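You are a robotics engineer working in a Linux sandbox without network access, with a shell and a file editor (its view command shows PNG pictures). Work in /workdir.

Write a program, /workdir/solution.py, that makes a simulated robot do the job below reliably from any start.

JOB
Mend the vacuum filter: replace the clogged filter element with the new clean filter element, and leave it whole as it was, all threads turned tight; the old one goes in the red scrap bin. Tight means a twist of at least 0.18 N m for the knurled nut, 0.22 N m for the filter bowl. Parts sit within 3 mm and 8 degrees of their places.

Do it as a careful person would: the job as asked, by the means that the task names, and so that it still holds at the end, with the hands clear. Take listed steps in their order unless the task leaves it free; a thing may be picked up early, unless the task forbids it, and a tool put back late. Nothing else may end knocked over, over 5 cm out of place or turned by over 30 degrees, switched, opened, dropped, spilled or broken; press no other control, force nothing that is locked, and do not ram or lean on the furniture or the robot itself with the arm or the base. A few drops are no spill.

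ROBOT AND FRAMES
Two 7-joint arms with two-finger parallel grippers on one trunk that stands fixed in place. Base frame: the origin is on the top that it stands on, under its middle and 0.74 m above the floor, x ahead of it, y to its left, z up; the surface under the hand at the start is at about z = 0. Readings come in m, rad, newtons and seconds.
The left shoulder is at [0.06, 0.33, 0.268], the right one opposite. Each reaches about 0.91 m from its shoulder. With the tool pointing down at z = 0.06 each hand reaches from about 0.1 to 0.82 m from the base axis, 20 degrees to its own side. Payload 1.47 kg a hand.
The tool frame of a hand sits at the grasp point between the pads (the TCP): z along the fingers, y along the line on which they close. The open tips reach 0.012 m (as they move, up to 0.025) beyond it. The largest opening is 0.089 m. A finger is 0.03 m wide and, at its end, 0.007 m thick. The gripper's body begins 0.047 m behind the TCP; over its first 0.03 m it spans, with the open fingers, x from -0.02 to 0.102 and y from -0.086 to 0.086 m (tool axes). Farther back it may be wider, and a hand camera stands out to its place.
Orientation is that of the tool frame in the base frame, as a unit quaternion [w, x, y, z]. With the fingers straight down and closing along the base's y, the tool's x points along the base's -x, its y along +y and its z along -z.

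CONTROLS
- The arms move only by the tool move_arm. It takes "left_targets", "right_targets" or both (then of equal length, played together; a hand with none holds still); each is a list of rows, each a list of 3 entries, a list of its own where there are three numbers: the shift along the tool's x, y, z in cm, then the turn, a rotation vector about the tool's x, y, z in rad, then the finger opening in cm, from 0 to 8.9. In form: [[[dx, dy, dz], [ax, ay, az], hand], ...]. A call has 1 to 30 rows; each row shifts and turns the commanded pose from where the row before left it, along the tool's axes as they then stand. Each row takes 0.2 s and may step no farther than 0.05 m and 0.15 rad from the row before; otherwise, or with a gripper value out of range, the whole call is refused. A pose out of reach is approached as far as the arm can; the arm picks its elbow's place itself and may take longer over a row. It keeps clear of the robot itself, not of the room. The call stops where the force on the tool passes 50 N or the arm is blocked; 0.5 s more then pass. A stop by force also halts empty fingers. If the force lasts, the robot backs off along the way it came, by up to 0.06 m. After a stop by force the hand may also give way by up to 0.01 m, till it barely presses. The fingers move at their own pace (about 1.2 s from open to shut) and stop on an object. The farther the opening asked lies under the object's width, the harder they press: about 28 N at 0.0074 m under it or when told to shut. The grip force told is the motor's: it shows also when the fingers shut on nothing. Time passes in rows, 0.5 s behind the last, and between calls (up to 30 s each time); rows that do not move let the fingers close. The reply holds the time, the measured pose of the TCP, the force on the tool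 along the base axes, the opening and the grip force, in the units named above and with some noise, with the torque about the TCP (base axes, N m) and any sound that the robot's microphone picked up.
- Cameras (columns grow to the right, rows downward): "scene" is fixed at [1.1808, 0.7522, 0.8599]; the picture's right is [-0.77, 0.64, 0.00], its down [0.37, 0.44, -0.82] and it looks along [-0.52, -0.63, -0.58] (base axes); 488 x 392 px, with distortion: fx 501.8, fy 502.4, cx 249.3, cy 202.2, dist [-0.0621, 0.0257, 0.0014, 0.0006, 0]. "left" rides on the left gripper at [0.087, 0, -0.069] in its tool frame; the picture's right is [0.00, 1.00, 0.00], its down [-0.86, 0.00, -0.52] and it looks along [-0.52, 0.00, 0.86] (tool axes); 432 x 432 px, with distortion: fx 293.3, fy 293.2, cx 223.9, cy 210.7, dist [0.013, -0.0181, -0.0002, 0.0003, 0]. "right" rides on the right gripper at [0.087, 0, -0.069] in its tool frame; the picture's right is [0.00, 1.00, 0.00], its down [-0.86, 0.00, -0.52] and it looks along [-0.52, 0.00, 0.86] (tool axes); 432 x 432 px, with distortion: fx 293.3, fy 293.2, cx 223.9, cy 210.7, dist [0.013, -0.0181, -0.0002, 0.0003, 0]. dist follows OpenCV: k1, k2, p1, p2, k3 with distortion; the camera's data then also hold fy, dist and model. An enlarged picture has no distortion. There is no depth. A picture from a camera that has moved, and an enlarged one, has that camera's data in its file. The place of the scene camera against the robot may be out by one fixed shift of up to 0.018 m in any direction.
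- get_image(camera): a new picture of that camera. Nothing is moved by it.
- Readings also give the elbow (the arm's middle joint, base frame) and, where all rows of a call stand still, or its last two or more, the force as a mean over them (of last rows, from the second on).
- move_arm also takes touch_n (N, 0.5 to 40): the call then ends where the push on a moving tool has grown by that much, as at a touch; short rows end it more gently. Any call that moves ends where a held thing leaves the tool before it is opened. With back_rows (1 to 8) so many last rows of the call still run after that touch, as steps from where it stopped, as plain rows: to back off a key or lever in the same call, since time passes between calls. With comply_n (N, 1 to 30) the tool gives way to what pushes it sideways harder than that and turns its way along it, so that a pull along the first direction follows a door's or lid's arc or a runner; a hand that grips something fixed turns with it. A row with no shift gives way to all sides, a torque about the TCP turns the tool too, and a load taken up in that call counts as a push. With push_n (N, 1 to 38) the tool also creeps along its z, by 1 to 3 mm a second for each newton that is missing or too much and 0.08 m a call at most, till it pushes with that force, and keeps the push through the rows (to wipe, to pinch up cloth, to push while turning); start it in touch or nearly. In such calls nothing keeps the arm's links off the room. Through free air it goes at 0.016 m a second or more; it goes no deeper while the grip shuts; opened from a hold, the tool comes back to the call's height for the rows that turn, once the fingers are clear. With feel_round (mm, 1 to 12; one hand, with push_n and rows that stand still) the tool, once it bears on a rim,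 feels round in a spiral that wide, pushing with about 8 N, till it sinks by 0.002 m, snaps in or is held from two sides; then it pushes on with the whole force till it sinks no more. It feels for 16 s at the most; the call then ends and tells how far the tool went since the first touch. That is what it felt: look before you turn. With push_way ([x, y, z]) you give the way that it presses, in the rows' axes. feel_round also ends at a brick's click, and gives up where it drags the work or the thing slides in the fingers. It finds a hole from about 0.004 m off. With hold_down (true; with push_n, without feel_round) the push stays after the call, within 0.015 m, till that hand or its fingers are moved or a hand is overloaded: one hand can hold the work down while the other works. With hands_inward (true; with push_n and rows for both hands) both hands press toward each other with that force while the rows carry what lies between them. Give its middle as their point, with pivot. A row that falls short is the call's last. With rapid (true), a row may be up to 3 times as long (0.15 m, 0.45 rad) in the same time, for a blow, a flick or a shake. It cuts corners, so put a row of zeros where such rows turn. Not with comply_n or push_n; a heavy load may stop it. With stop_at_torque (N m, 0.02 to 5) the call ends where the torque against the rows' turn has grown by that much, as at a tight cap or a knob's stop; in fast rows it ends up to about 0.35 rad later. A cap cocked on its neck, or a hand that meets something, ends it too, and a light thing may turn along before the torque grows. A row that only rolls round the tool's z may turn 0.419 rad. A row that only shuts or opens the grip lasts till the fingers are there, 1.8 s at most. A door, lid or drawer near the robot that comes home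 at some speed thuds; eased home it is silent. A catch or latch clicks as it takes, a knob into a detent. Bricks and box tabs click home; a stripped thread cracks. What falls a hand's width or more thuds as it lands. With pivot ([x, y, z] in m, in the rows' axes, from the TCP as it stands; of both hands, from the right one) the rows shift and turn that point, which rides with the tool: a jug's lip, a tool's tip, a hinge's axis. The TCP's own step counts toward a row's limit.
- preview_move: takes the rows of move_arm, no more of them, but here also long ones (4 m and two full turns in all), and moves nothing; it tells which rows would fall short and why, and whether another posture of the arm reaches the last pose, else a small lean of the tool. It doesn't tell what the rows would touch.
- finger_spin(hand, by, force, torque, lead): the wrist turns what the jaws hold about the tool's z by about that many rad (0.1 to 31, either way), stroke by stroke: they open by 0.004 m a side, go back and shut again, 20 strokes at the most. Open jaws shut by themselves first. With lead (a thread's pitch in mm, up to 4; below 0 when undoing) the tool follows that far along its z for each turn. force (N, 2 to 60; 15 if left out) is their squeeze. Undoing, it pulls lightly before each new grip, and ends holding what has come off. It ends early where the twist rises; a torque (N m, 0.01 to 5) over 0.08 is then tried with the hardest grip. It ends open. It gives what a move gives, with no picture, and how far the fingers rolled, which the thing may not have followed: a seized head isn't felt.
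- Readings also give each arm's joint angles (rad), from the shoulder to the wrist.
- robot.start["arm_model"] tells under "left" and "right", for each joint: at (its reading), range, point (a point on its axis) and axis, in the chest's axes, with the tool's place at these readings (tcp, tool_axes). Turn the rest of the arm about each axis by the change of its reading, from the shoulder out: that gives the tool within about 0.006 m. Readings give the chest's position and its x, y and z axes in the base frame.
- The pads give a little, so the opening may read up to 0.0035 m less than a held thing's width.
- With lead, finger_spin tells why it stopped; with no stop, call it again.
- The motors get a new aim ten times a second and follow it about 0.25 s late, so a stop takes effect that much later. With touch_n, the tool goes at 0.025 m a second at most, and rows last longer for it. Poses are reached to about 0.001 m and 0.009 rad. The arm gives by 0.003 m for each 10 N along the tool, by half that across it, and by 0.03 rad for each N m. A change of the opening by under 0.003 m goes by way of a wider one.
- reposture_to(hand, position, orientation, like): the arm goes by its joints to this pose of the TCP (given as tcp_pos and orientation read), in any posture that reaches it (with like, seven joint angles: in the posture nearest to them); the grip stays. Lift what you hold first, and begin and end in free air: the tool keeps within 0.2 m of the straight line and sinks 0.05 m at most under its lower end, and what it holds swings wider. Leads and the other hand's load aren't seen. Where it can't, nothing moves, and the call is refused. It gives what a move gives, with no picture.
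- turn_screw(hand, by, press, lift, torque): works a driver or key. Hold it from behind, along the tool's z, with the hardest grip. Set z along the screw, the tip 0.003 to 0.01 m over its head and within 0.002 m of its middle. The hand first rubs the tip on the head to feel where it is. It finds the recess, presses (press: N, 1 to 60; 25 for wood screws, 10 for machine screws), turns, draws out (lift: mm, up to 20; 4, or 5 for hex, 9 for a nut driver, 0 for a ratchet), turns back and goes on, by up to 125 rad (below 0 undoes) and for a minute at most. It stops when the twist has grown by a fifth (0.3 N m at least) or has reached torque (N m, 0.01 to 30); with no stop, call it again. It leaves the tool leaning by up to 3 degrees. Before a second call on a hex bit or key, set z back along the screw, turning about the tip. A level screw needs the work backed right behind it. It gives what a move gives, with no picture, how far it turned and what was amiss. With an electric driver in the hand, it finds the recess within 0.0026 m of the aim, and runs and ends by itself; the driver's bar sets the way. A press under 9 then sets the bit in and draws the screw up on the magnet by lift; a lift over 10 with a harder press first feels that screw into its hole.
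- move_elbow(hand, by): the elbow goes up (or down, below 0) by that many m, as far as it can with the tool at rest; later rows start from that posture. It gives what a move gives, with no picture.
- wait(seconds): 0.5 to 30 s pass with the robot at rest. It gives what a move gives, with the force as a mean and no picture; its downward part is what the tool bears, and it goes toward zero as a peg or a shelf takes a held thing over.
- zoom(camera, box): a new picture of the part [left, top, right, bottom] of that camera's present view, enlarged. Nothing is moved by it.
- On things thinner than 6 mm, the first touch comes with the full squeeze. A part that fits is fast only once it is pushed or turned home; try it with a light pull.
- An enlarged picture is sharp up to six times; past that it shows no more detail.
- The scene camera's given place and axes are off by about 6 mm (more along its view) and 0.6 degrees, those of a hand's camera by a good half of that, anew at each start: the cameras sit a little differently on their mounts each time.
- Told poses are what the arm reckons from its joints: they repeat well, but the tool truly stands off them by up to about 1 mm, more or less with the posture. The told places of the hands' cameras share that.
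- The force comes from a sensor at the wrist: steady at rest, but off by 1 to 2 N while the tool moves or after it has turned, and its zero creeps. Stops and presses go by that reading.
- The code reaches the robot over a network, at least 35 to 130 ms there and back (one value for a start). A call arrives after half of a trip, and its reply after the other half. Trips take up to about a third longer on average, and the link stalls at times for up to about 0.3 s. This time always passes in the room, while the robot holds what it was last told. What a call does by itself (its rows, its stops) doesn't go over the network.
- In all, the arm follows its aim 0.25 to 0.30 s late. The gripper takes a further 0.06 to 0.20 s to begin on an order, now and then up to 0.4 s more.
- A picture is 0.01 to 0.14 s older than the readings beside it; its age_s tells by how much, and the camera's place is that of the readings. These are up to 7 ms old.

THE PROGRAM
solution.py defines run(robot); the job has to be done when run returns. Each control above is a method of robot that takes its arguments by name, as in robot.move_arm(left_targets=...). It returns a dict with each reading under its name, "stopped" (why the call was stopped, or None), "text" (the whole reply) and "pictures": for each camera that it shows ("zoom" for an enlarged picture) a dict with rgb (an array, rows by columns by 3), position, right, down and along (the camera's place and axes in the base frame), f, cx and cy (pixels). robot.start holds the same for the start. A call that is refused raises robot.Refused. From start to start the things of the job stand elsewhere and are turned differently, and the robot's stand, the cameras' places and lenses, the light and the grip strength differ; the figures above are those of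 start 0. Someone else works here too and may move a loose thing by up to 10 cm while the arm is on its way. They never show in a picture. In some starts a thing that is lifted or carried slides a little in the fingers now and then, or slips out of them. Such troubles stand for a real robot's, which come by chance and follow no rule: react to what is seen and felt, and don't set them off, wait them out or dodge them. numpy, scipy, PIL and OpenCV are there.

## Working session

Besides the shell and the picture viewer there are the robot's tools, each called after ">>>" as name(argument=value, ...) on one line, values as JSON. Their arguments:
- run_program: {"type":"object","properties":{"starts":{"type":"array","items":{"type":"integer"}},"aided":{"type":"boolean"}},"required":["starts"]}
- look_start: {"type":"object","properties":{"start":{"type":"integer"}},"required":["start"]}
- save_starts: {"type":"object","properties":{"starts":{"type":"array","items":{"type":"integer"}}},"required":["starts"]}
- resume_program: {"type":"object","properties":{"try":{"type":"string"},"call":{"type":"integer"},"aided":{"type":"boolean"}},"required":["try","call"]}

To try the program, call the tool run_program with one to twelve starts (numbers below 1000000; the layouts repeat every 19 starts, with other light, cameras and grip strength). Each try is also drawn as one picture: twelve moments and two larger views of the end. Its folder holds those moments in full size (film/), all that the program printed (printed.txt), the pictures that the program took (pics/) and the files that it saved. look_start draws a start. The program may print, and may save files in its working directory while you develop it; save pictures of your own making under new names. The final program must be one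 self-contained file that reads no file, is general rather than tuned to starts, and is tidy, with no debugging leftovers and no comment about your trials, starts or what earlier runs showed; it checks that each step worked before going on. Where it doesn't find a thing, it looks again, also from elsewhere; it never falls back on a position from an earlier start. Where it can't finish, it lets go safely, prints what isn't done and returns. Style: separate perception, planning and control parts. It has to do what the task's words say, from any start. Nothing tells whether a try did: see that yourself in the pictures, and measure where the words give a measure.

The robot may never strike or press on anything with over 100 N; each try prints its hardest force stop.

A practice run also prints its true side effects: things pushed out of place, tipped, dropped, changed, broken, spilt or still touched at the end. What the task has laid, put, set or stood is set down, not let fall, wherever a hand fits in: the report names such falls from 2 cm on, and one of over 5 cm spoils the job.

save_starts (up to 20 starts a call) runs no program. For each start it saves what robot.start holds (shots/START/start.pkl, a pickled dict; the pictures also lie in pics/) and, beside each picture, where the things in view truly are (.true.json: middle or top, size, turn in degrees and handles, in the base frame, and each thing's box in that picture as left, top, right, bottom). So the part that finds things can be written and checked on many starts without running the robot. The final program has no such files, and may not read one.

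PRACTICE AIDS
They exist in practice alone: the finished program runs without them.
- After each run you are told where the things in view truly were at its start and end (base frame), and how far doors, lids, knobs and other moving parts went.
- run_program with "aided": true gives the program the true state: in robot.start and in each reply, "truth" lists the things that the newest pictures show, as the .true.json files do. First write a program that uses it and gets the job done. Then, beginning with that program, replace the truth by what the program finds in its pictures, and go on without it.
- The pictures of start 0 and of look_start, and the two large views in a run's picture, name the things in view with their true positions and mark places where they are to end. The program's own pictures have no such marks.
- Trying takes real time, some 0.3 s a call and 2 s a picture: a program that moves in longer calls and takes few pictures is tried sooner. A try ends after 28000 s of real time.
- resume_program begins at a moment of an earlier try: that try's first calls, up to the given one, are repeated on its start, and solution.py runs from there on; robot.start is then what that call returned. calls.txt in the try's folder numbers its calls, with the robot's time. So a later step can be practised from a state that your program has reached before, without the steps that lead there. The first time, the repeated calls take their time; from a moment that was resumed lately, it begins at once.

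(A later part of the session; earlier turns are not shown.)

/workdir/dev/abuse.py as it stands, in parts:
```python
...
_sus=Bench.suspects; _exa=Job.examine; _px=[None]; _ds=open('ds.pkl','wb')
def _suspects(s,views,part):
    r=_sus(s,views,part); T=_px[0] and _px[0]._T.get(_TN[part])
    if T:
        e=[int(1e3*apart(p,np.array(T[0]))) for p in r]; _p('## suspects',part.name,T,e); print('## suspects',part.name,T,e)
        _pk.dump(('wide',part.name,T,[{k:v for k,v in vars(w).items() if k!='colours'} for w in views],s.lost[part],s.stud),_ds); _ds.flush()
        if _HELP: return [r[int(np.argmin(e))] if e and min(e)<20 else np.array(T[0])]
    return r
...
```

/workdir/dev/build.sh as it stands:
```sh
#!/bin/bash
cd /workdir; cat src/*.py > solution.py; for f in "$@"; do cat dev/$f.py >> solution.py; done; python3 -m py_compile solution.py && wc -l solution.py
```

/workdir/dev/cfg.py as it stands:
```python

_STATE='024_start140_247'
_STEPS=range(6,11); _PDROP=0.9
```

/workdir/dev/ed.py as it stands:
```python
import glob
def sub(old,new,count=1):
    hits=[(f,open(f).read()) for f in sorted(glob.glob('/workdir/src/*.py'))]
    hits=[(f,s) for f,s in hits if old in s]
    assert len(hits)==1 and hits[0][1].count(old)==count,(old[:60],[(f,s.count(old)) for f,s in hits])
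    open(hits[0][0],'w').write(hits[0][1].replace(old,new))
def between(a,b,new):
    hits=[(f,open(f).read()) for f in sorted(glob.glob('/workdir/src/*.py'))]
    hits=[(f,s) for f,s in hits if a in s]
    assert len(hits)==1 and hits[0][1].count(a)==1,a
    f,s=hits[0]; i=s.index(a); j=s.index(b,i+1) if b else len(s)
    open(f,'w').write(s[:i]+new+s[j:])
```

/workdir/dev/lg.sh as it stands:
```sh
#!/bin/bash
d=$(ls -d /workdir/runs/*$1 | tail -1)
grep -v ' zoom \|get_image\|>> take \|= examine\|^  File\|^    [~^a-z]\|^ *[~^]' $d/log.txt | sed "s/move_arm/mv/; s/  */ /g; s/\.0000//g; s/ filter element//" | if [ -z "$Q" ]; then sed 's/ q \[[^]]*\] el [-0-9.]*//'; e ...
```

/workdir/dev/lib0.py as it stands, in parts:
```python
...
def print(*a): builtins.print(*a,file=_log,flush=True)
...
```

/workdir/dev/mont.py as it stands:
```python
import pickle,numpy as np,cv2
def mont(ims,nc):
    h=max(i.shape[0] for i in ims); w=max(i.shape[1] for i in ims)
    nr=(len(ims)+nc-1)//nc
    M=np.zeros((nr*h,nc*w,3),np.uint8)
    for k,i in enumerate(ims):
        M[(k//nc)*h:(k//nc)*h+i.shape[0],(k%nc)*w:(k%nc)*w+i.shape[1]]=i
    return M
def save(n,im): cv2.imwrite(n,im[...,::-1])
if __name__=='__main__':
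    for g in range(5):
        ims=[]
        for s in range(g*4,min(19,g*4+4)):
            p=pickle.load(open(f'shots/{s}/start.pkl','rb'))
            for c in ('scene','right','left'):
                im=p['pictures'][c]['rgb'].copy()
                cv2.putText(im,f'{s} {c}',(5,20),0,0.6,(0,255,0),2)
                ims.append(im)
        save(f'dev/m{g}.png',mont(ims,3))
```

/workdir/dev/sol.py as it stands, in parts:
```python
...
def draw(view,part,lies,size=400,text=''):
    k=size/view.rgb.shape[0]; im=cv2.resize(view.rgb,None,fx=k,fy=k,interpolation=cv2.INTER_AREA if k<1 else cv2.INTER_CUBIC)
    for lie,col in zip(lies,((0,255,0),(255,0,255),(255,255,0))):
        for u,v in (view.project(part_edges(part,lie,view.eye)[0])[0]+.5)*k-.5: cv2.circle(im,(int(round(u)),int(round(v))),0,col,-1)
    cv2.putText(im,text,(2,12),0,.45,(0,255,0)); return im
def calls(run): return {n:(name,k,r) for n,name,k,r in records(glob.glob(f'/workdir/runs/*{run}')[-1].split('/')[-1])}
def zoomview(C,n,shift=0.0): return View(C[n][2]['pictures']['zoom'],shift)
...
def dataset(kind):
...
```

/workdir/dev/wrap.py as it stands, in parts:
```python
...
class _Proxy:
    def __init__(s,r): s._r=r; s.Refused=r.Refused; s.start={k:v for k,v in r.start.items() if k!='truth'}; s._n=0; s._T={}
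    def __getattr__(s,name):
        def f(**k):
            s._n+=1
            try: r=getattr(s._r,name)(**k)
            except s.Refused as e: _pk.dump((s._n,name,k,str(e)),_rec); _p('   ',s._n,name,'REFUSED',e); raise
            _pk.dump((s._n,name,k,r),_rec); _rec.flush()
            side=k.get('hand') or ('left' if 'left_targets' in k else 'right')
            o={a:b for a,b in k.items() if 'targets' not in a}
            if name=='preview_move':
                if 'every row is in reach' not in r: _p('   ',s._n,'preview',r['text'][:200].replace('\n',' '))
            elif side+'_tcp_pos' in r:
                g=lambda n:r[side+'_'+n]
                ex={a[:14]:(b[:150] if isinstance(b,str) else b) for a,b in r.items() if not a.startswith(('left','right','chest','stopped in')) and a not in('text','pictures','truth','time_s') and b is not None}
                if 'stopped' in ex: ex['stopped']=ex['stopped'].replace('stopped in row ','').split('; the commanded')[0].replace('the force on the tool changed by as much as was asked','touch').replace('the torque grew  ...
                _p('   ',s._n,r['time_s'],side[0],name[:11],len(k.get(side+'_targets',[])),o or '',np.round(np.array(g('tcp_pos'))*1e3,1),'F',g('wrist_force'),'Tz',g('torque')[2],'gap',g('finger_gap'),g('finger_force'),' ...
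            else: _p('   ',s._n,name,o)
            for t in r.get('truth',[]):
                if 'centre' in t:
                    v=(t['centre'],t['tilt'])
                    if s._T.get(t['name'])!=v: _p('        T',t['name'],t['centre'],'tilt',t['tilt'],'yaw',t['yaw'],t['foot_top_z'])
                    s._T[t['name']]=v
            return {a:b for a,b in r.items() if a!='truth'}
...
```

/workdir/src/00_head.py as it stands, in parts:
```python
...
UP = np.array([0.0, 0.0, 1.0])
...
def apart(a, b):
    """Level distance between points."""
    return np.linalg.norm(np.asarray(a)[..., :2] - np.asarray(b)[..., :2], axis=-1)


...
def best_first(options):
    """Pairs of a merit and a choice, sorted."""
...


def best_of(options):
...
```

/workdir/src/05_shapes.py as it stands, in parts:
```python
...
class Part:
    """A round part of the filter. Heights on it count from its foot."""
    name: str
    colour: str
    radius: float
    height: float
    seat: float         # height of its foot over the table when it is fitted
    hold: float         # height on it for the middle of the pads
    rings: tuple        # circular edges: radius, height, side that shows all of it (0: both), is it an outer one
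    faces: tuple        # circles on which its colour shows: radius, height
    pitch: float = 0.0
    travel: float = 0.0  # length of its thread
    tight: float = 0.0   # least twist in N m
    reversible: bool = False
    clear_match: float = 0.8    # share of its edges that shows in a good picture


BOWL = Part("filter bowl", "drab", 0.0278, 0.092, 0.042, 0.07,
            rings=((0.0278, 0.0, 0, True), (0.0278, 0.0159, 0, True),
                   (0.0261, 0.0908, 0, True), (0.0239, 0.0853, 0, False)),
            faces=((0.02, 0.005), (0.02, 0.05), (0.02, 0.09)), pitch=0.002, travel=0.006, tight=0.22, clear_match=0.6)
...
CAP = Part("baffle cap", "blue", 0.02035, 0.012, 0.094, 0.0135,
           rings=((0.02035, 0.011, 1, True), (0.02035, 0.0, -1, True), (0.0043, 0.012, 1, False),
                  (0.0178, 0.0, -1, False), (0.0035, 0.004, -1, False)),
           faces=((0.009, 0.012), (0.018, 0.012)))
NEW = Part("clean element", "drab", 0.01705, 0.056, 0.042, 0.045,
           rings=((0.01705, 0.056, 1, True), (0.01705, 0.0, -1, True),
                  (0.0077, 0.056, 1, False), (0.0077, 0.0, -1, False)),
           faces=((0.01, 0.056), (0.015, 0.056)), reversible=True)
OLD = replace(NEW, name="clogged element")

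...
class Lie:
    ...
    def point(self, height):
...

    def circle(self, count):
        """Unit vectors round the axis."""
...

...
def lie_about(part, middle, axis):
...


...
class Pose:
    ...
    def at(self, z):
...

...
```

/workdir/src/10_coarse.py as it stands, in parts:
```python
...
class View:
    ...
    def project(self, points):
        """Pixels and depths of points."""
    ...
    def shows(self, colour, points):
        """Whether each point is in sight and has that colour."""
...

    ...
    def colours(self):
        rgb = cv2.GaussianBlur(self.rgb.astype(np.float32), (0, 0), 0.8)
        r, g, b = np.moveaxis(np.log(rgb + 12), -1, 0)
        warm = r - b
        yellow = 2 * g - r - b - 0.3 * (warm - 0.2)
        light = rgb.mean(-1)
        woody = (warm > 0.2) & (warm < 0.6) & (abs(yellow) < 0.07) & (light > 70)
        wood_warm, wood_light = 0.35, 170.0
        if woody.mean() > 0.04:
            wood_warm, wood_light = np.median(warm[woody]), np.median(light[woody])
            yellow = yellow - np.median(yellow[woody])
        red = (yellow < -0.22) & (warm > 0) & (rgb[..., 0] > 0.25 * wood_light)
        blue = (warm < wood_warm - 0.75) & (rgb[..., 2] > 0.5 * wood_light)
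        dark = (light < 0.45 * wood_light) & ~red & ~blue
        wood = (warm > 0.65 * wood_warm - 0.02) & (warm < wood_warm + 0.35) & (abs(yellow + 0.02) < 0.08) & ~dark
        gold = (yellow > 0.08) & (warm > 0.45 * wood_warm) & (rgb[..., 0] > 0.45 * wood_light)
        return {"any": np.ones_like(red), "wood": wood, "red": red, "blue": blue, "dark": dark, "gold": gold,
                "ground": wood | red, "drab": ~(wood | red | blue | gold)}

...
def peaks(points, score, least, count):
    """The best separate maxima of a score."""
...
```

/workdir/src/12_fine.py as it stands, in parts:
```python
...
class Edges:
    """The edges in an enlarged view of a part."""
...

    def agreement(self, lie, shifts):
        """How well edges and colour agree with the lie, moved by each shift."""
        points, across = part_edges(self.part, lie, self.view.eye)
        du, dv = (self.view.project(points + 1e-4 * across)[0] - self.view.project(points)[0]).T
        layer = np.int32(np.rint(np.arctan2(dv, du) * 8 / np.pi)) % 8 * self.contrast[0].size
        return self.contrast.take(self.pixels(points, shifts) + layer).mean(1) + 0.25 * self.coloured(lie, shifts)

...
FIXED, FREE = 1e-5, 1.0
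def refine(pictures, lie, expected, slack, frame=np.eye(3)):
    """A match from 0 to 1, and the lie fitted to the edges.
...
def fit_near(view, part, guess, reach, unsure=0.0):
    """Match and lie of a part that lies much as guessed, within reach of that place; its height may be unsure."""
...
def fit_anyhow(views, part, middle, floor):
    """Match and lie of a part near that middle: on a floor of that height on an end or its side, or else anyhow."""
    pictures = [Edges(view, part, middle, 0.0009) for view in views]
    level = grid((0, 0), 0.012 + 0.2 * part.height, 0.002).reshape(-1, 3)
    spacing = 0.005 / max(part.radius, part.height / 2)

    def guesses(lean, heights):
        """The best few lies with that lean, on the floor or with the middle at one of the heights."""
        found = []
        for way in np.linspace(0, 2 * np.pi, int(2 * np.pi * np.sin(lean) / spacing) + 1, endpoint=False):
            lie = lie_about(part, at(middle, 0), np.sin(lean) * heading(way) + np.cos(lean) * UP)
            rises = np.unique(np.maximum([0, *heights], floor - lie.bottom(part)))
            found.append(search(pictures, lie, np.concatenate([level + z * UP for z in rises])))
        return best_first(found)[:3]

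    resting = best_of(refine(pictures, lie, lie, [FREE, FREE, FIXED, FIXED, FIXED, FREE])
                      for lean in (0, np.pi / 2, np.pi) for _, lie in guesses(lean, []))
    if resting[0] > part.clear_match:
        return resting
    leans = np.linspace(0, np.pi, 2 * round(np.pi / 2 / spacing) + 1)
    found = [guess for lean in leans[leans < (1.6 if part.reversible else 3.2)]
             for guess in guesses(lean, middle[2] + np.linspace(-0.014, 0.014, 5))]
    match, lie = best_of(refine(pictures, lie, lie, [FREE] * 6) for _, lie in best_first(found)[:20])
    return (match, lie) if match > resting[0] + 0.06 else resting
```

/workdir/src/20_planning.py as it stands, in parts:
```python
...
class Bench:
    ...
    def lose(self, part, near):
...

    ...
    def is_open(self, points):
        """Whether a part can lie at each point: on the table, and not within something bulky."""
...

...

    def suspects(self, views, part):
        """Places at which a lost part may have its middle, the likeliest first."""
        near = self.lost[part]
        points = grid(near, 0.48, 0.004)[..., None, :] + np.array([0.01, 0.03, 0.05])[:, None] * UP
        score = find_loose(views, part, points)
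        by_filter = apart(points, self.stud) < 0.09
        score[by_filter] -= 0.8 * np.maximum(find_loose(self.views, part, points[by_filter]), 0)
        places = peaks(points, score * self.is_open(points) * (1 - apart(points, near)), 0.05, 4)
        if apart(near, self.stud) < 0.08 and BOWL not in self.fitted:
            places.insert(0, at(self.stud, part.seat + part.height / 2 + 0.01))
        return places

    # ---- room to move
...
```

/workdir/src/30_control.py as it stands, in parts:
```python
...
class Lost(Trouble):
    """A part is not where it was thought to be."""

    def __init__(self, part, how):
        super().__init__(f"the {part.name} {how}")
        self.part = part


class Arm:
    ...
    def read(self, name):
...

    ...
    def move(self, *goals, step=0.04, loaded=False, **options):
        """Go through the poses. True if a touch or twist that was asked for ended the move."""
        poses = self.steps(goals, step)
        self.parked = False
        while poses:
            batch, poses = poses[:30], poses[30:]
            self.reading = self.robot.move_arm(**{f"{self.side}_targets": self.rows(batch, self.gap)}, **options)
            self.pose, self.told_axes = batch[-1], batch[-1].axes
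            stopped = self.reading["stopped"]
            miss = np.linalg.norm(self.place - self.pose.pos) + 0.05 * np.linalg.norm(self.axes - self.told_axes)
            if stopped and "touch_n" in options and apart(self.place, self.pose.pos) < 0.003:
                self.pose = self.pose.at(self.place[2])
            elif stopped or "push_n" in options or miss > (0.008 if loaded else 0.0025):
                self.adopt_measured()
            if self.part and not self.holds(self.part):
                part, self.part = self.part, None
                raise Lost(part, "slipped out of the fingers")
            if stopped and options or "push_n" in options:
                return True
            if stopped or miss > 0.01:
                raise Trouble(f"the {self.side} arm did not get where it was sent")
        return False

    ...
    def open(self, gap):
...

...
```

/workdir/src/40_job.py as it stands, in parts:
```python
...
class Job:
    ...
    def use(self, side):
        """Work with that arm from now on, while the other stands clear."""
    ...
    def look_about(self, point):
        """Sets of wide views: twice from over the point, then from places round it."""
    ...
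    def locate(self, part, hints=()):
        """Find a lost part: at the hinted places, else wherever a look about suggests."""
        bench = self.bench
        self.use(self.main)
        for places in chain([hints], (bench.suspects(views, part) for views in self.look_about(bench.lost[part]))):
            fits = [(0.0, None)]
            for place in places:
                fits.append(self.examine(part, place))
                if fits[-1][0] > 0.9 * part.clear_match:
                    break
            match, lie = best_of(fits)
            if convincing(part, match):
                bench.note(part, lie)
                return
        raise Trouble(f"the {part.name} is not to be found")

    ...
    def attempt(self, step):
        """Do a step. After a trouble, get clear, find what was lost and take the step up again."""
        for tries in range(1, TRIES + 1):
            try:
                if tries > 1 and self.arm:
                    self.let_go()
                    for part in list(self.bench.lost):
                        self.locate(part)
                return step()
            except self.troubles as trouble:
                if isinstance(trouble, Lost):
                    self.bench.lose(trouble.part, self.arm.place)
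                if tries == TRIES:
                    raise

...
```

```bash
cd /workdir && W=150 dev/lg.sh 025_start140 | sed 's/ F \[[^]]*\] Tz [-0-9.]*//' | grep -v 'move_elbow\|preview\|= suspects\|gap 0.088\|= fit_anyhow' | awk '/>> install \[knurled/{f=1} /## suspects knurled/{f=0} f' | head -24; cd dev; cat > t13.py <<'EOF'
from sol import *
ims=[]
for d in dataset('wide'):
    if d[1] is NEW and d[2][1]>50:
        for v in d[3]:
            im=v.rgb.copy(); cv2.circle(im,tuple(v.project(np.array(d[2][0]))[0].astype(int).tolist()),30,(0,255,0)); ims.append(cv2.resize(im,(330,330),interpolation=cv2.INTER_AREA))
for d in dataset('zoom'):
    if d[1] is NEW and '025' in d[0]:
        for v in d[3][:1+(d[2][1]!=98)]: ims.append(draw(v,NEW,[],330,str(d[2][1])))
save('m.png',mont(ims,5))
EOF
python3 t13.py
```

```text
>> install [knurled nut]
>> fetch [knurled nut,right,0]
>> pick_up [knurled nut,right,0]
 = reachable [[-0.0589,Pose[178.9 -7.1 32.3],1.57,0.00]] [-0.0589,Pose[178.9 -7.1 32.3],1.57,0.00] 0.0s
 = reachable [[-0.0589,Pose[178.9 -7.1 32.3],1.57,0.00]] [-0.0589,Pose[178.9 -7.1 32.3],1.57,0.00] 0.1s
 428 724.8 r mv 14 [178.9 -7.3 124.9] gap 0.0445 0.1 
 = fit_near [knurled nut] [0.8823,Lie[178.8 -8.4 21.8][ 0. 0.4 -0.92]] 0.1s
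 430 725.8 r mv 1 [179.7 -6.5 124.4] gap 0.0445 0.0 
 431 730.2 r mv 19 {'touch_n': 4} [178.8 -6.1 33.8] gap 0.0445 0.1 
 = fit_near [knurled nut] [0.9448,Lie[178.3 -8.3 21. ][-0. 0.4 -0.92]] 0.1s
 433 731.2 r mv 1 {'touch_n': 4} [178.8 -6.5 32.5] gap 0.0445 0.1 
 434 732.9 r mv 1 [178.7 -6.5 32.7] gap 0.0255 26.5 
 T knurled nut [0.179, -0.006, 0.012] tilt 157 yaw 174.0 [-0.001, 0.025]
 = grip Lie[-1.8 -0. 11.7][0.4 0. 0.92]
 435 734.3 r mv 4 [178.7 -6.4 132.7] gap 0.0255 26.9 
 T knurled nut [0.179, -0.006, 0.112] tilt 157 yaw 174.0 [0.099, 0.125]
>> put_aside [right]
 = reachable [[0.0988,Pose[ 315.8 -197.6 20.8],1.42,1.05]] [0.0988,Pose[ 315.8 -197.6 20.8],1.42,1.05] 0.1s
!! INJECT knurled nut 10 18
 437 739.8 r mv 18 [ 317.1 -197.1 124. ] gap 0.0148 0.0 {'heard': 'thud, thud'}
 T knurled nut [-0.038, -0.744, -0.569] tilt 32 yaw -168.0 [-0.585, -0.552]
!! put_aside Lost('the knurled nut slipped out of the fingers')
>> locate [knurled nut]
 T knurled nut [-1.381, 0.236, -0.727] tilt 90 yaw 155.0 [-0.741, -0.713]
```

View /workdir/dev/m.png

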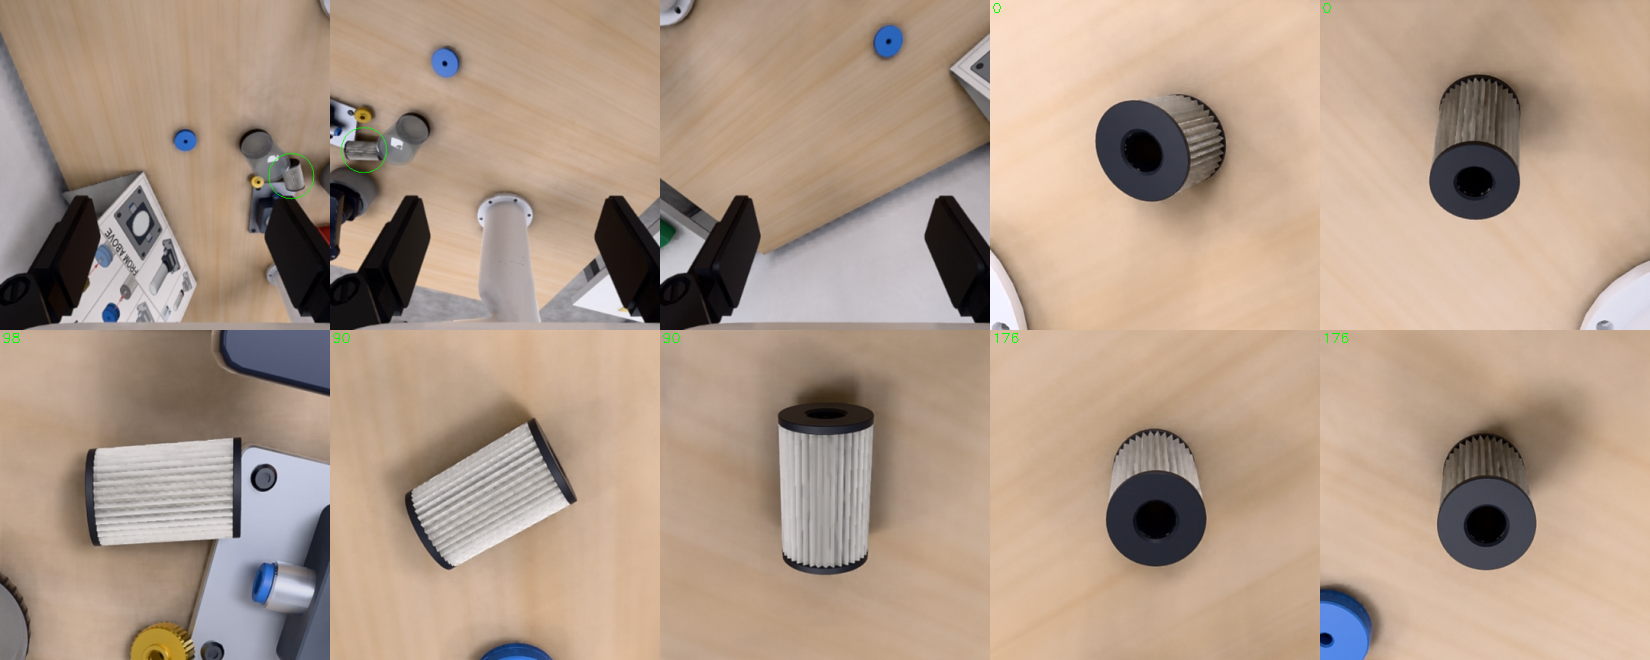

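```bash
cd /workdir/dev && python3 - <<'EOF'
from ed import *
sub('''                "ground": wood | red, "drab": ~(wood | red | blue | gold)}''','''                "ground": wood | red, "drab": ~(wood | red | blue | gold), "pale": rgb[..., 2] > 0.27 * wood_light}''')
sub('''    def agreement(self, lie, shifts):''','''    def paleness(self, lie):
        """The pale share of the mantle's side that faces the camera."""
        out = lie.circle(48)
        out = out[np.argsort(out @ (lie.foot - self.view.eye))[:9]]
        mantle = np.concatenate([lie.point(h) + self.part.radius * out for h in np.linspace(0.2, 0.8, 7) * self.part.height])
        return self.view.shows("pale", mantle).mean()

    def agreement(self, lie, shifts):''')
EOF
cat > t14.py <<'EOF'
from sol import *
def rel(v,part,lie):
    out=lie.circle(48); out=out[np.argsort(out@(lie.foot-v.eye))[:9]]
    m=np.concatenate([lie.point(h)+part.radius*out for h in np.linspace(.2,.8,7)*part.height]); u,w=np.clip(np.rint(v.project(m)[0]).astype(int),0,v.rgb.shape[0]-1).T
    wood=v.rgb[v.colours['wood']].mean(0); return np.round(np.median(v.rgb[w,u],0)/wood,2)
for run,part,T,views,middle,floor in dataset('zoom'):
    if part.reversible:
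        m,l=fit_anyhow(views,part,middle,floor); print(part.name,T[1],[rel(v,part,l) for v in views],np.array([Edges(v,part,middle).paleness(l) for v in views]))
for run,part,ns,mid in(('021_start121',NEW,(84,87,90),(.031,-.082,.028)),('021_start121',OLD,(220,222,225),(.311,-.181,.028)),('021_start133',NEW,(30,32,34),(.459,-.031,.028))):
    C=calls(run); views=[zoomview(C,n) for n in ns]; mid=np.array(mid); ls=[fit_near(v,part,lie_about(part,mid,UP),.015,.007)[1] for v in views]
    print(part.name,[rel(v,part,l) for v,l in zip(views,ls)],np.array([Edges(v,part,mid).paleness(l) for v,l in zip(views,ls)]))
EOF
python3 t14.py | sed 's/array//g'
```

```text
clean element 0 [([0.29, 0.29, 0.26]), ([0.37, 0.37, 0.34]), ([0.47, 0.48, 0.48])] [0.317 0.571 0.921]
clogged element 90 [([0.32, 0.26, 0.2 ]), ([0.28, 0.22, 0.13]), ([0.28, 0.22, 0.15])] [0.    0.    0.111]
clogged element 90 [([0.33, 0.27, 0.22]), ([0.28, 0.21, 0.14]), ([0.26, 0.19, 0.1 ])] [0.    0.    0.111]
clogged element 90 [([0.34, 0.28, 0.21]), ([0.3 , 0.23, 0.15]), ([0.25, 0.18, 0.11])] [0.    0.    0.095]
clogged element 176 [([0.19, 0.13, 0.05]), ([0.17, 0.11, 0.03]), ([0.24, 0.18, 0.13])] [0. 0. 0.]
clean element 0 [([0.53, 0.55, 0.56]), ([0.48, 0.5 , 0.53]), ([0.44, 0.45, 0.46])] [0.921 0.857 0.952]
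clean element 98 [([1.19, 1.35, 1.54]), ([1.04, 1.16, 1.31]), ([1.11, 1.24, 1.39])] [1. 1. 1.]
clean element 90 [([0.95, 1.08, 1.25]), ([0.9 , 1.03, 1.19]), ([0.96, 1.1 , 1.31])] [1. 1. 1.]
clean element 176 [([0.69, 0.76, 0.86]), ([0.4 , 0.41, 0.4 ]), ([0.61, 0.65, 0.7 ])] [1.    0.683 0.984]
clean element [([0.51, 0.52, 0.53]), ([0.45, 0.45, 0.45]), ([0.33, 0.32, 0.3 ])] [1.    0.937 0.444]
clogged element [([0.19, 0.13, 0.04]), ([0.17, 0.1 , 0.02]), ([0.23, 0.16, 0.08])] [0. 0. 0.]
clean element [([0.68, 0.72, 0.78]), ([0.43, 0.45, 0.43]), ([0.52, 0.54, 0.55])] [1.    0.778 1.   ]
```

```bash
cd /workdir/dev && python3 - <<'EOF'
from ed import *
sub("""    reversible: bool = False
""","""    reversible: bool = False
    pale: tuple = (0.0, 1.0)    # least and greatest share of its mantle that looks pale
""")
sub("reversible=True)\nOLD = replace(NEW, name=\"clogged element\")","reversible=True, pale=(0.12, 1.0))\nOLD = replace(NEW, name=\"clogged element\", pale=(0.0, 0.3))")
between("    resting = best_of(refine",None,'''    match, lie = best_of(refine(pictures, guess, guess, [FREE, FREE, FIXED, FIXED, FIXED, FREE])
                         for lean in (0, np.pi / 2, np.pi) for _, guess in guesses(lean, []))
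    if match < part.clear_match:
        leans = np.linspace(0, np.pi, 2 * round(np.pi / 2 / spacing) + 1)
        found = [guess for lean in leans[leans < (1.6 if part.reversible else 3.2)]
                 for guess in guesses(lean, middle[2] + np.linspace(-0.014, 0.014, 5))]
        askew = best_of(refine(pictures, guess, guess, [FREE] * 6) for _, guess in best_first(found)[:20])
        if askew[0] > match + 0.06:
            match, lie = askew
    return match * (part.pale[0] <= np.mean([edges.paleness(lie) for edges in pictures]) <= part.pale[1]), lie
''')
sub('''    def __init__(self, part, how):
        super().__init__(f"the {part.name} {how}")
        self.part = part
''','''    def __init__(self, part, how, near=None):
        super().__init__(f"the {part.name} {how}")
        self.part, self.near = part, near
''')
sub('''raise Lost(part, "slipped out of the fingers")''','''raise Lost(part, "slipped out of the fingers", None if stopped else batch[len(batch) // 2].pos)''')
sub("self.bench.lose(trouble.part, self.arm.place)","self.bench.lose(trouble.part, self.arm.place if trouble.near is None else trouble.near)")
sub('''    def suspects(self, views, part):
        """Places at which a lost part may have its middle, the likeliest first."""''','''    def suspects(self, views, part, tried=()):
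        """Places, other than the tried ones, at which a lost part may have its middle, the likeliest first."""''')
sub('''        places = peaks(points, score * self.is_open(points) * (1 - apart(points, near)), 0.05, 4)
        if apart(near, self.stud) < 0.08 and BOWL not in self.fitted:
            places.insert(0, at(self.stud, part.seat + part.height / 2 + 0.01))
        return places
''','''        places = peaks(points, score * self.is_open(points) * (1 - apart(points, near)), 0.05, 12)
        if apart(near, self.stud) < 0.15 and BOWL not in self.fitted:
            places.insert(int(apart(near, self.stud) > 0.04), at(self.stud, part.seat + part.height / 2 + 0.01))
        return [place for place in places if all(np.linalg.norm(place - old) > 0.012 for old in tried)][:4]
''')
sub('''        bench = self.bench
        self.use(self.main)
        for places in chain([hints], (bench.suspects(views, part) for views in self.look_about(bench.lost[part]))):
            fits = [(0.0, None)]
            for place in places:
''','''        bench, tried = self.bench, []
        self.use(self.main)
        for places in chain([hints], (bench.suspects(views, part, tried) for views in self.look_about(bench.lost[part]))):
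            fits = [(0.0, None)]
            for place in places:
                tried.append(place)
''')
EOF
sed -i 's/def _suspects(s,views,part):/def _suspects(s,views,part,tried=()):/; s/r=_sus(s,views,part)/r=_sus(s,views,part,tried)/' abuse.py
sed -i "s/        if _HELP: return/        if T[0][2]<-0.1: raise RuntimeError('on the floor')\n        if _HELP: return/" abuse.py
python3 - <<'EOF'
s=open('/workdir/dev/wrap.py').read()
s=s.replace("            _pk.dump((s._n,name,k,r),_rec); _rec.flush()\n","            _pk.dump((s._n,name,k,r),_rec); _rec.flush()\n")
open('/workdir/dev/wrap.py','w').write(s)
EOF
cd ..; printf '\n_HELP=False; _PDROP=0.7\n' > dev/cfg.py; dev/build.sh wrap abuse cfg
```

```text
1685 solution.py
```

>>> run_program(starts=[114,100], aided=true)

```text
start 114: the program ran to its end; ended at 344 s after 221 calls; force stops 0; side effects: none; picture: runs/026_start114/film.png
truly, at the start (base frame, m): clean filter element middle [0.459, -0.031, 0.028], turned 105.0 degrees; baffle cap middle [0.58, -0.04, 0.1], turned 180.0 degrees; knurled nut middle [0.58, -0.04, 0.114], turned 180.0 degrees; filter bowl middle [0.58, -0.04, 0.088], turned 180.0 degrees; clogged filter element middle [0.58, -0.04, 0.07], turned -180.0 degrees; red scrap bin top [0.705, 0.075, 0.003], turned 162.0 degrees; leaflet middle [0.621, -0.278, 0.133], turned -173.0 degrees
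truly, at the end (base frame, m): clean filter element middle [0.459, -0.031, 0.028], turned 105.0 degrees; baffle cap middle [0.58, -0.04, 0.1], turned -179.0 degrees; knurled nut middle [-0.11, -0.306, 0.013], turned -168.0 degrees; filter bowl middle [0.46, 0.11, 0.046], turned -18.0 degrees; clogged filter element middle [0.58, -0.04, 0.07], turned -180.0 degrees; red scrap bin top [0.705, 0.075, 0.003], turned 162.0 degrees
## suspects clean element ([0.459, -0.031, 0.028], 0) [4, 187, 203, 337]
## fit clean element 0.86 err [-2.  0. -0.] tilt 0 true 0
!! put_aside Lost('the knurled nut slipped out of the fingers')
## suspects knurled nut ([-0.11, -0.306, 0.013], 90) [86, 738]
!! examine Trouble('the right arm did not get where it was sent')
## suspects knurled nut ([-0.11, -0.306, 0.013], 90) [84, 738]
## fit knurled nut 0.33 err [56. 36. 42.] tilt 43 true 90
## fit knurled nut 0.19 err [684. 276.  -0.] tilt 90 true 90
## suspects knurled nut ([-0.11, -0.306, 0.013], 90) []
## suspects knurled nut ([-0.11, -0.306, 0.013], 90) []
## suspects knurled nut ([-0.11, -0.306, 0.013], 90) [95]
!! examine Trouble('the right arm did not get where it was sent')
## suspects knurled nut ([-0.11, -0.306, 0.013], 90) [86, 738]
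## fit knurled nut 0.32 err [56. 41. 41.] tilt 18 true 90
## fit knurled nut 0.20 err [682. 276.  -0.] tilt 90 true 90
## suspects knurled nut ([-0.11, -0.306, 0.013], 90) []
## suspects knurled nut ([-0.11, -0.306, 0.013], 90) []
## suspects knurled nut ([-0.11, -0.306, 0.013], 90) [96]
!! examine Trouble('the right arm did not get where it was sent')
Stopped because the right arm did not get where it was sent. Not done: take off the knurled nut; take off the baffle cap; put the clogged element in the bin; fit the clean element; fit the baffle cap; fit the knurled nut; fit the filter bowl; take the hand away.

start 100: the program ran to its end; ended at 753 s after 478 calls; force stops 0; side effects: none; picture: runs/026_start100/film.png
truly, at the start (base frame, m): clean filter element middle [0.519, -0.107, 0.028], turned 29.0 degrees; baffle cap middle [0.39, -0.07, 0.1], turned -90.0 degrees; knurled nut middle [0.39, -0.07, 0.114], turned -90.0 degrees; filter bowl middle [0.39, -0.07, 0.088], turned -90.0 degrees; clogged filter element middle [0.39, -0.07, 0.07], turned -90.0 degrees; red scrap bin top [0.239, 0.077, 0.003], turned -62.0 degrees; red scrap bin middle [0.227, 0.071, 0.038], turned -62.0 degrees; leaflet middle [0.679, 0.005, 0.133], turned -83.0 degrees
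truly, at the end (base frame, m): 
## suspects clean element ([0.519, -0.107, 0.028], 0) [6, 476, 130, 96]
## fit clean element 0.89 err [-1.  1.  0.] tilt 0 true 0
!! put_aside Lost('the filter bowl slipped out of the fingers')
## suspects filter bowl ([0.317, -0.313, 0.028], 90) [26, 253, 6, 40]
## fit filter bowl 0.59 err [-1. -0. -0.] tilt 90 true 90
!! put_aside Lost('the knurled nut slipped out of the fingers')
## suspects knurled nut ([0.309, -0.093, 0.008], 180) [0, 83, 256, 225]
## fit knurled nut 0.84 err [-1.  0. -0.] tilt 0 true 180
!! put_aside Lost('the baffle cap slipped out of the fingers')
## suspects baffle cap ([0.39, -0.07, 0.1], 0) [27, 1, 58, 68]
## fit baffle cap 0.33 err [ -5.  15. -32.] tilt 62 true 0
## fit baffle cap 0.98 err [-1.  0.  1.] tilt 0 true 0
!! put_in_bin Lost('the clogged element slipped out of the fingers')
## suspects clogged element ([0.29, -0.116, 0.017], 90) [15, 109, 16, 273]
## fit clogged element 0.91 err [-1.  0.  0.] tilt 90 true 90
## fit clogged element 0.87 err [-2.  0.  0.] tilt 90 true 90
!! pick_up Trouble('the fingers do not get round the clogged element')
## fit clogged element 0.95 err [ 221. -138.   11.] tilt 0 true 90
!! put_on Lost('the clean element slipped out of the fingers')
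## suspects clean element ([0.519, -0.107, 0.028], 0) [111, 135, 110, 258]
## fit clean element 0.96 err [  40. -107.  -11.] tilt 90 true 0
## fit clean element 0.86 err [ -12. -162.    0.] tilt 0 true 0
!! put_on Lost('the baffle cap slipped out of the fingers')
## suspects baffle cap ([0.428, -0.209, 0.006], 0) [63, 144, 53]
## fit baffle cap 0.95 err [52. 35. -0.] tilt 180 true 0
## fit baffle cap 0.64 err [66. 39. 14.] tilt 90 true 0
!! pick_up Lost('the baffle cap is not where it was')
## suspects baffle cap ([0.428, -0.209, 0.006], 0) [74, 95]
## fit baffle cap 0.61 err [66. 39. 14.] tilt 90 true 0
## fit baffle cap 0.40 err [77. 38. 18.] tilt 85 true 0
!! pick_up Lost('the baffle cap is not where it was')
## suspects baffle cap ([0.428, -0.209, 0.006], 0) [78]
## fit baffle cap 0.63 err [66. 39. 14.] tilt 90 true 0
!! pick_up Lost('the baffle cap is not where it was')
Stopped because the baffle cap is not where it was. Not done: fit the baffle cap; fit the knurled nut; fit the filter bowl; take the hand away.
```

```bash
cd /workdir; grep -c INJECT runs/026_start114/log.txt; W=150 dev/lg.sh 026_start100 | sed 's/ F \[[^]]*\] Tz [-0-9.]*//' | grep -v 'move_elbow\|preview\|= suspects\|gap 0.088\|>> ' | awk '/## fit baffle cap 0.95/{f=1} f' | head -26; cd dev; cat > t13.py <<'EOF'
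from sol import *
ims=[]
D=[d for d in dataset('zoom') if '026_start100' in d[0]]
for d in [D[1],D[2],[x for x in D if x[1] is CAP][2],[x for x in D if x[1] is CAP][3]]:
    m,l=fit_anyhow(d[3],d[1],d[4],d[5])
    for v in d[3]: ims.append(draw(v,d[1],[l],300,f'{m:.2f}'))
save('m.png',mont(ims,6))
EOF
python3 t13.py
```

```text
1
## fit baffle cap 0.95 err [52. 35. -0.] tilt 180 true 0
 = reachable [[-0.0211,Pose[ 484.1 -178.5 29.5],-0.85,-0.45]] [-0.0211,Pose[ 484.1 -178.5 29.5],-0.85,-0.45] 0.0s
 = reachable [[-0.0211,Pose[ 484.1 -178.5 29.5],-0.85,-0.45]] [-0.0211,Pose[ 484.1 -178.5 29.5],-0.85,-0.45] 0.1s
 404 636.0 r mv 26 [ 484.8 -178.8 127.9] gap 0.0599 0.1 
 = fit_near [baffle cap] [0.8656,Lie[ 480.8 -174.5 12. ][ 0. -0. -1.]] 0.2s
 406 637.2 r mv 1 [ 485. -178.8 128. ] gap 0.0599 0.0 
 407 641.8 r mv 20 {'touch_n': 4} [ 484.8 -178.5 30.3] gap 0.0599 0.0 
 = fit_near [baffle cap] [0.7052,Lie[ 480.7 -174.3 12. ][ 0. 0. -1.]] 0.2s
 409 644.3 r mv 1 [ 484.9 -178.5 30.5] gap 0.0409 24.3 
 = grip Lie[ 2.7 0. 19.2][0.43 0. 0.9 ]
 410 645.9 r mv 5 [ 484.3 -178.7 130. ] gap 0.0409 24.9 
 = reachable [[0.1349,Pose[ 491.2 -192.3 28. ],1.25,1.05]] [0.1349,Pose[ 491.2 -192.3 28. ],1.25,1.05] 0.1s
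 412 654.0 r mv 25 [ 491.2 -192.1 128. ] gap 0.0409 24.9 
 = fit_held [baffle cap] [0.7201,Lie[ 495.6 -175.8 120.4][ 0.31 0.95 -0.07]] 0.4s
 = grip Lie[ 1.8 -0. 18.4][ 0.43 -0. 0.9 ]
 414 659.4 r mv 21 {'touch_n': 3} [ 492.2 -191.8 27.9] gap 0.0409 24.5 {'stopped': '21 (right hand): touch'}
 415 660.6 r mv 1 [ 491.1 -191.4 27.9] gap 0.0596 0.1 
 416 662.0 r mv 4 [ 490.6 -191.1 123.2] gap 0.0596 0.1 
 = fit_anyhow [baffle cap] [0.6410,Lie[ 496.3 -164. 20.4][-0.32 -0.95 -0. ]] 5.4s
## fit baffle cap 0.64 err [66. 39. 14.] tilt 90 true 0
 = reachable [[0.0004,Pose[ 490.3 -181.8 35.3],-1.90,-0.45]] [0.0004,Pose[ 490.3 -181.8 35.3],-1.90,-0.45] 0.0s
 425 677.6 r mv 5 [ 490.7 -181.6 126.6] gap 0.0596 0.1 
 = fit_near [baffle cap] [0.7773,Lie[ 496.9 -164.2 20.4][-0.32 -0.95 0. ]] 0.2s
 427 678.7 r mv 1 [ 490.9 -181.4 126.9] gap 0.0596 0.0 
 428 683.1 r mv 19 {'touch_n': 4} [ 491.3 -181.1 34.6] gap 0.0599 0.3 
 = fit_near [baffle cap] [0.4276,Lie[ 496.6 -164.1 20.4][-0.32 -0.95 -0. ]] 0.2s
```

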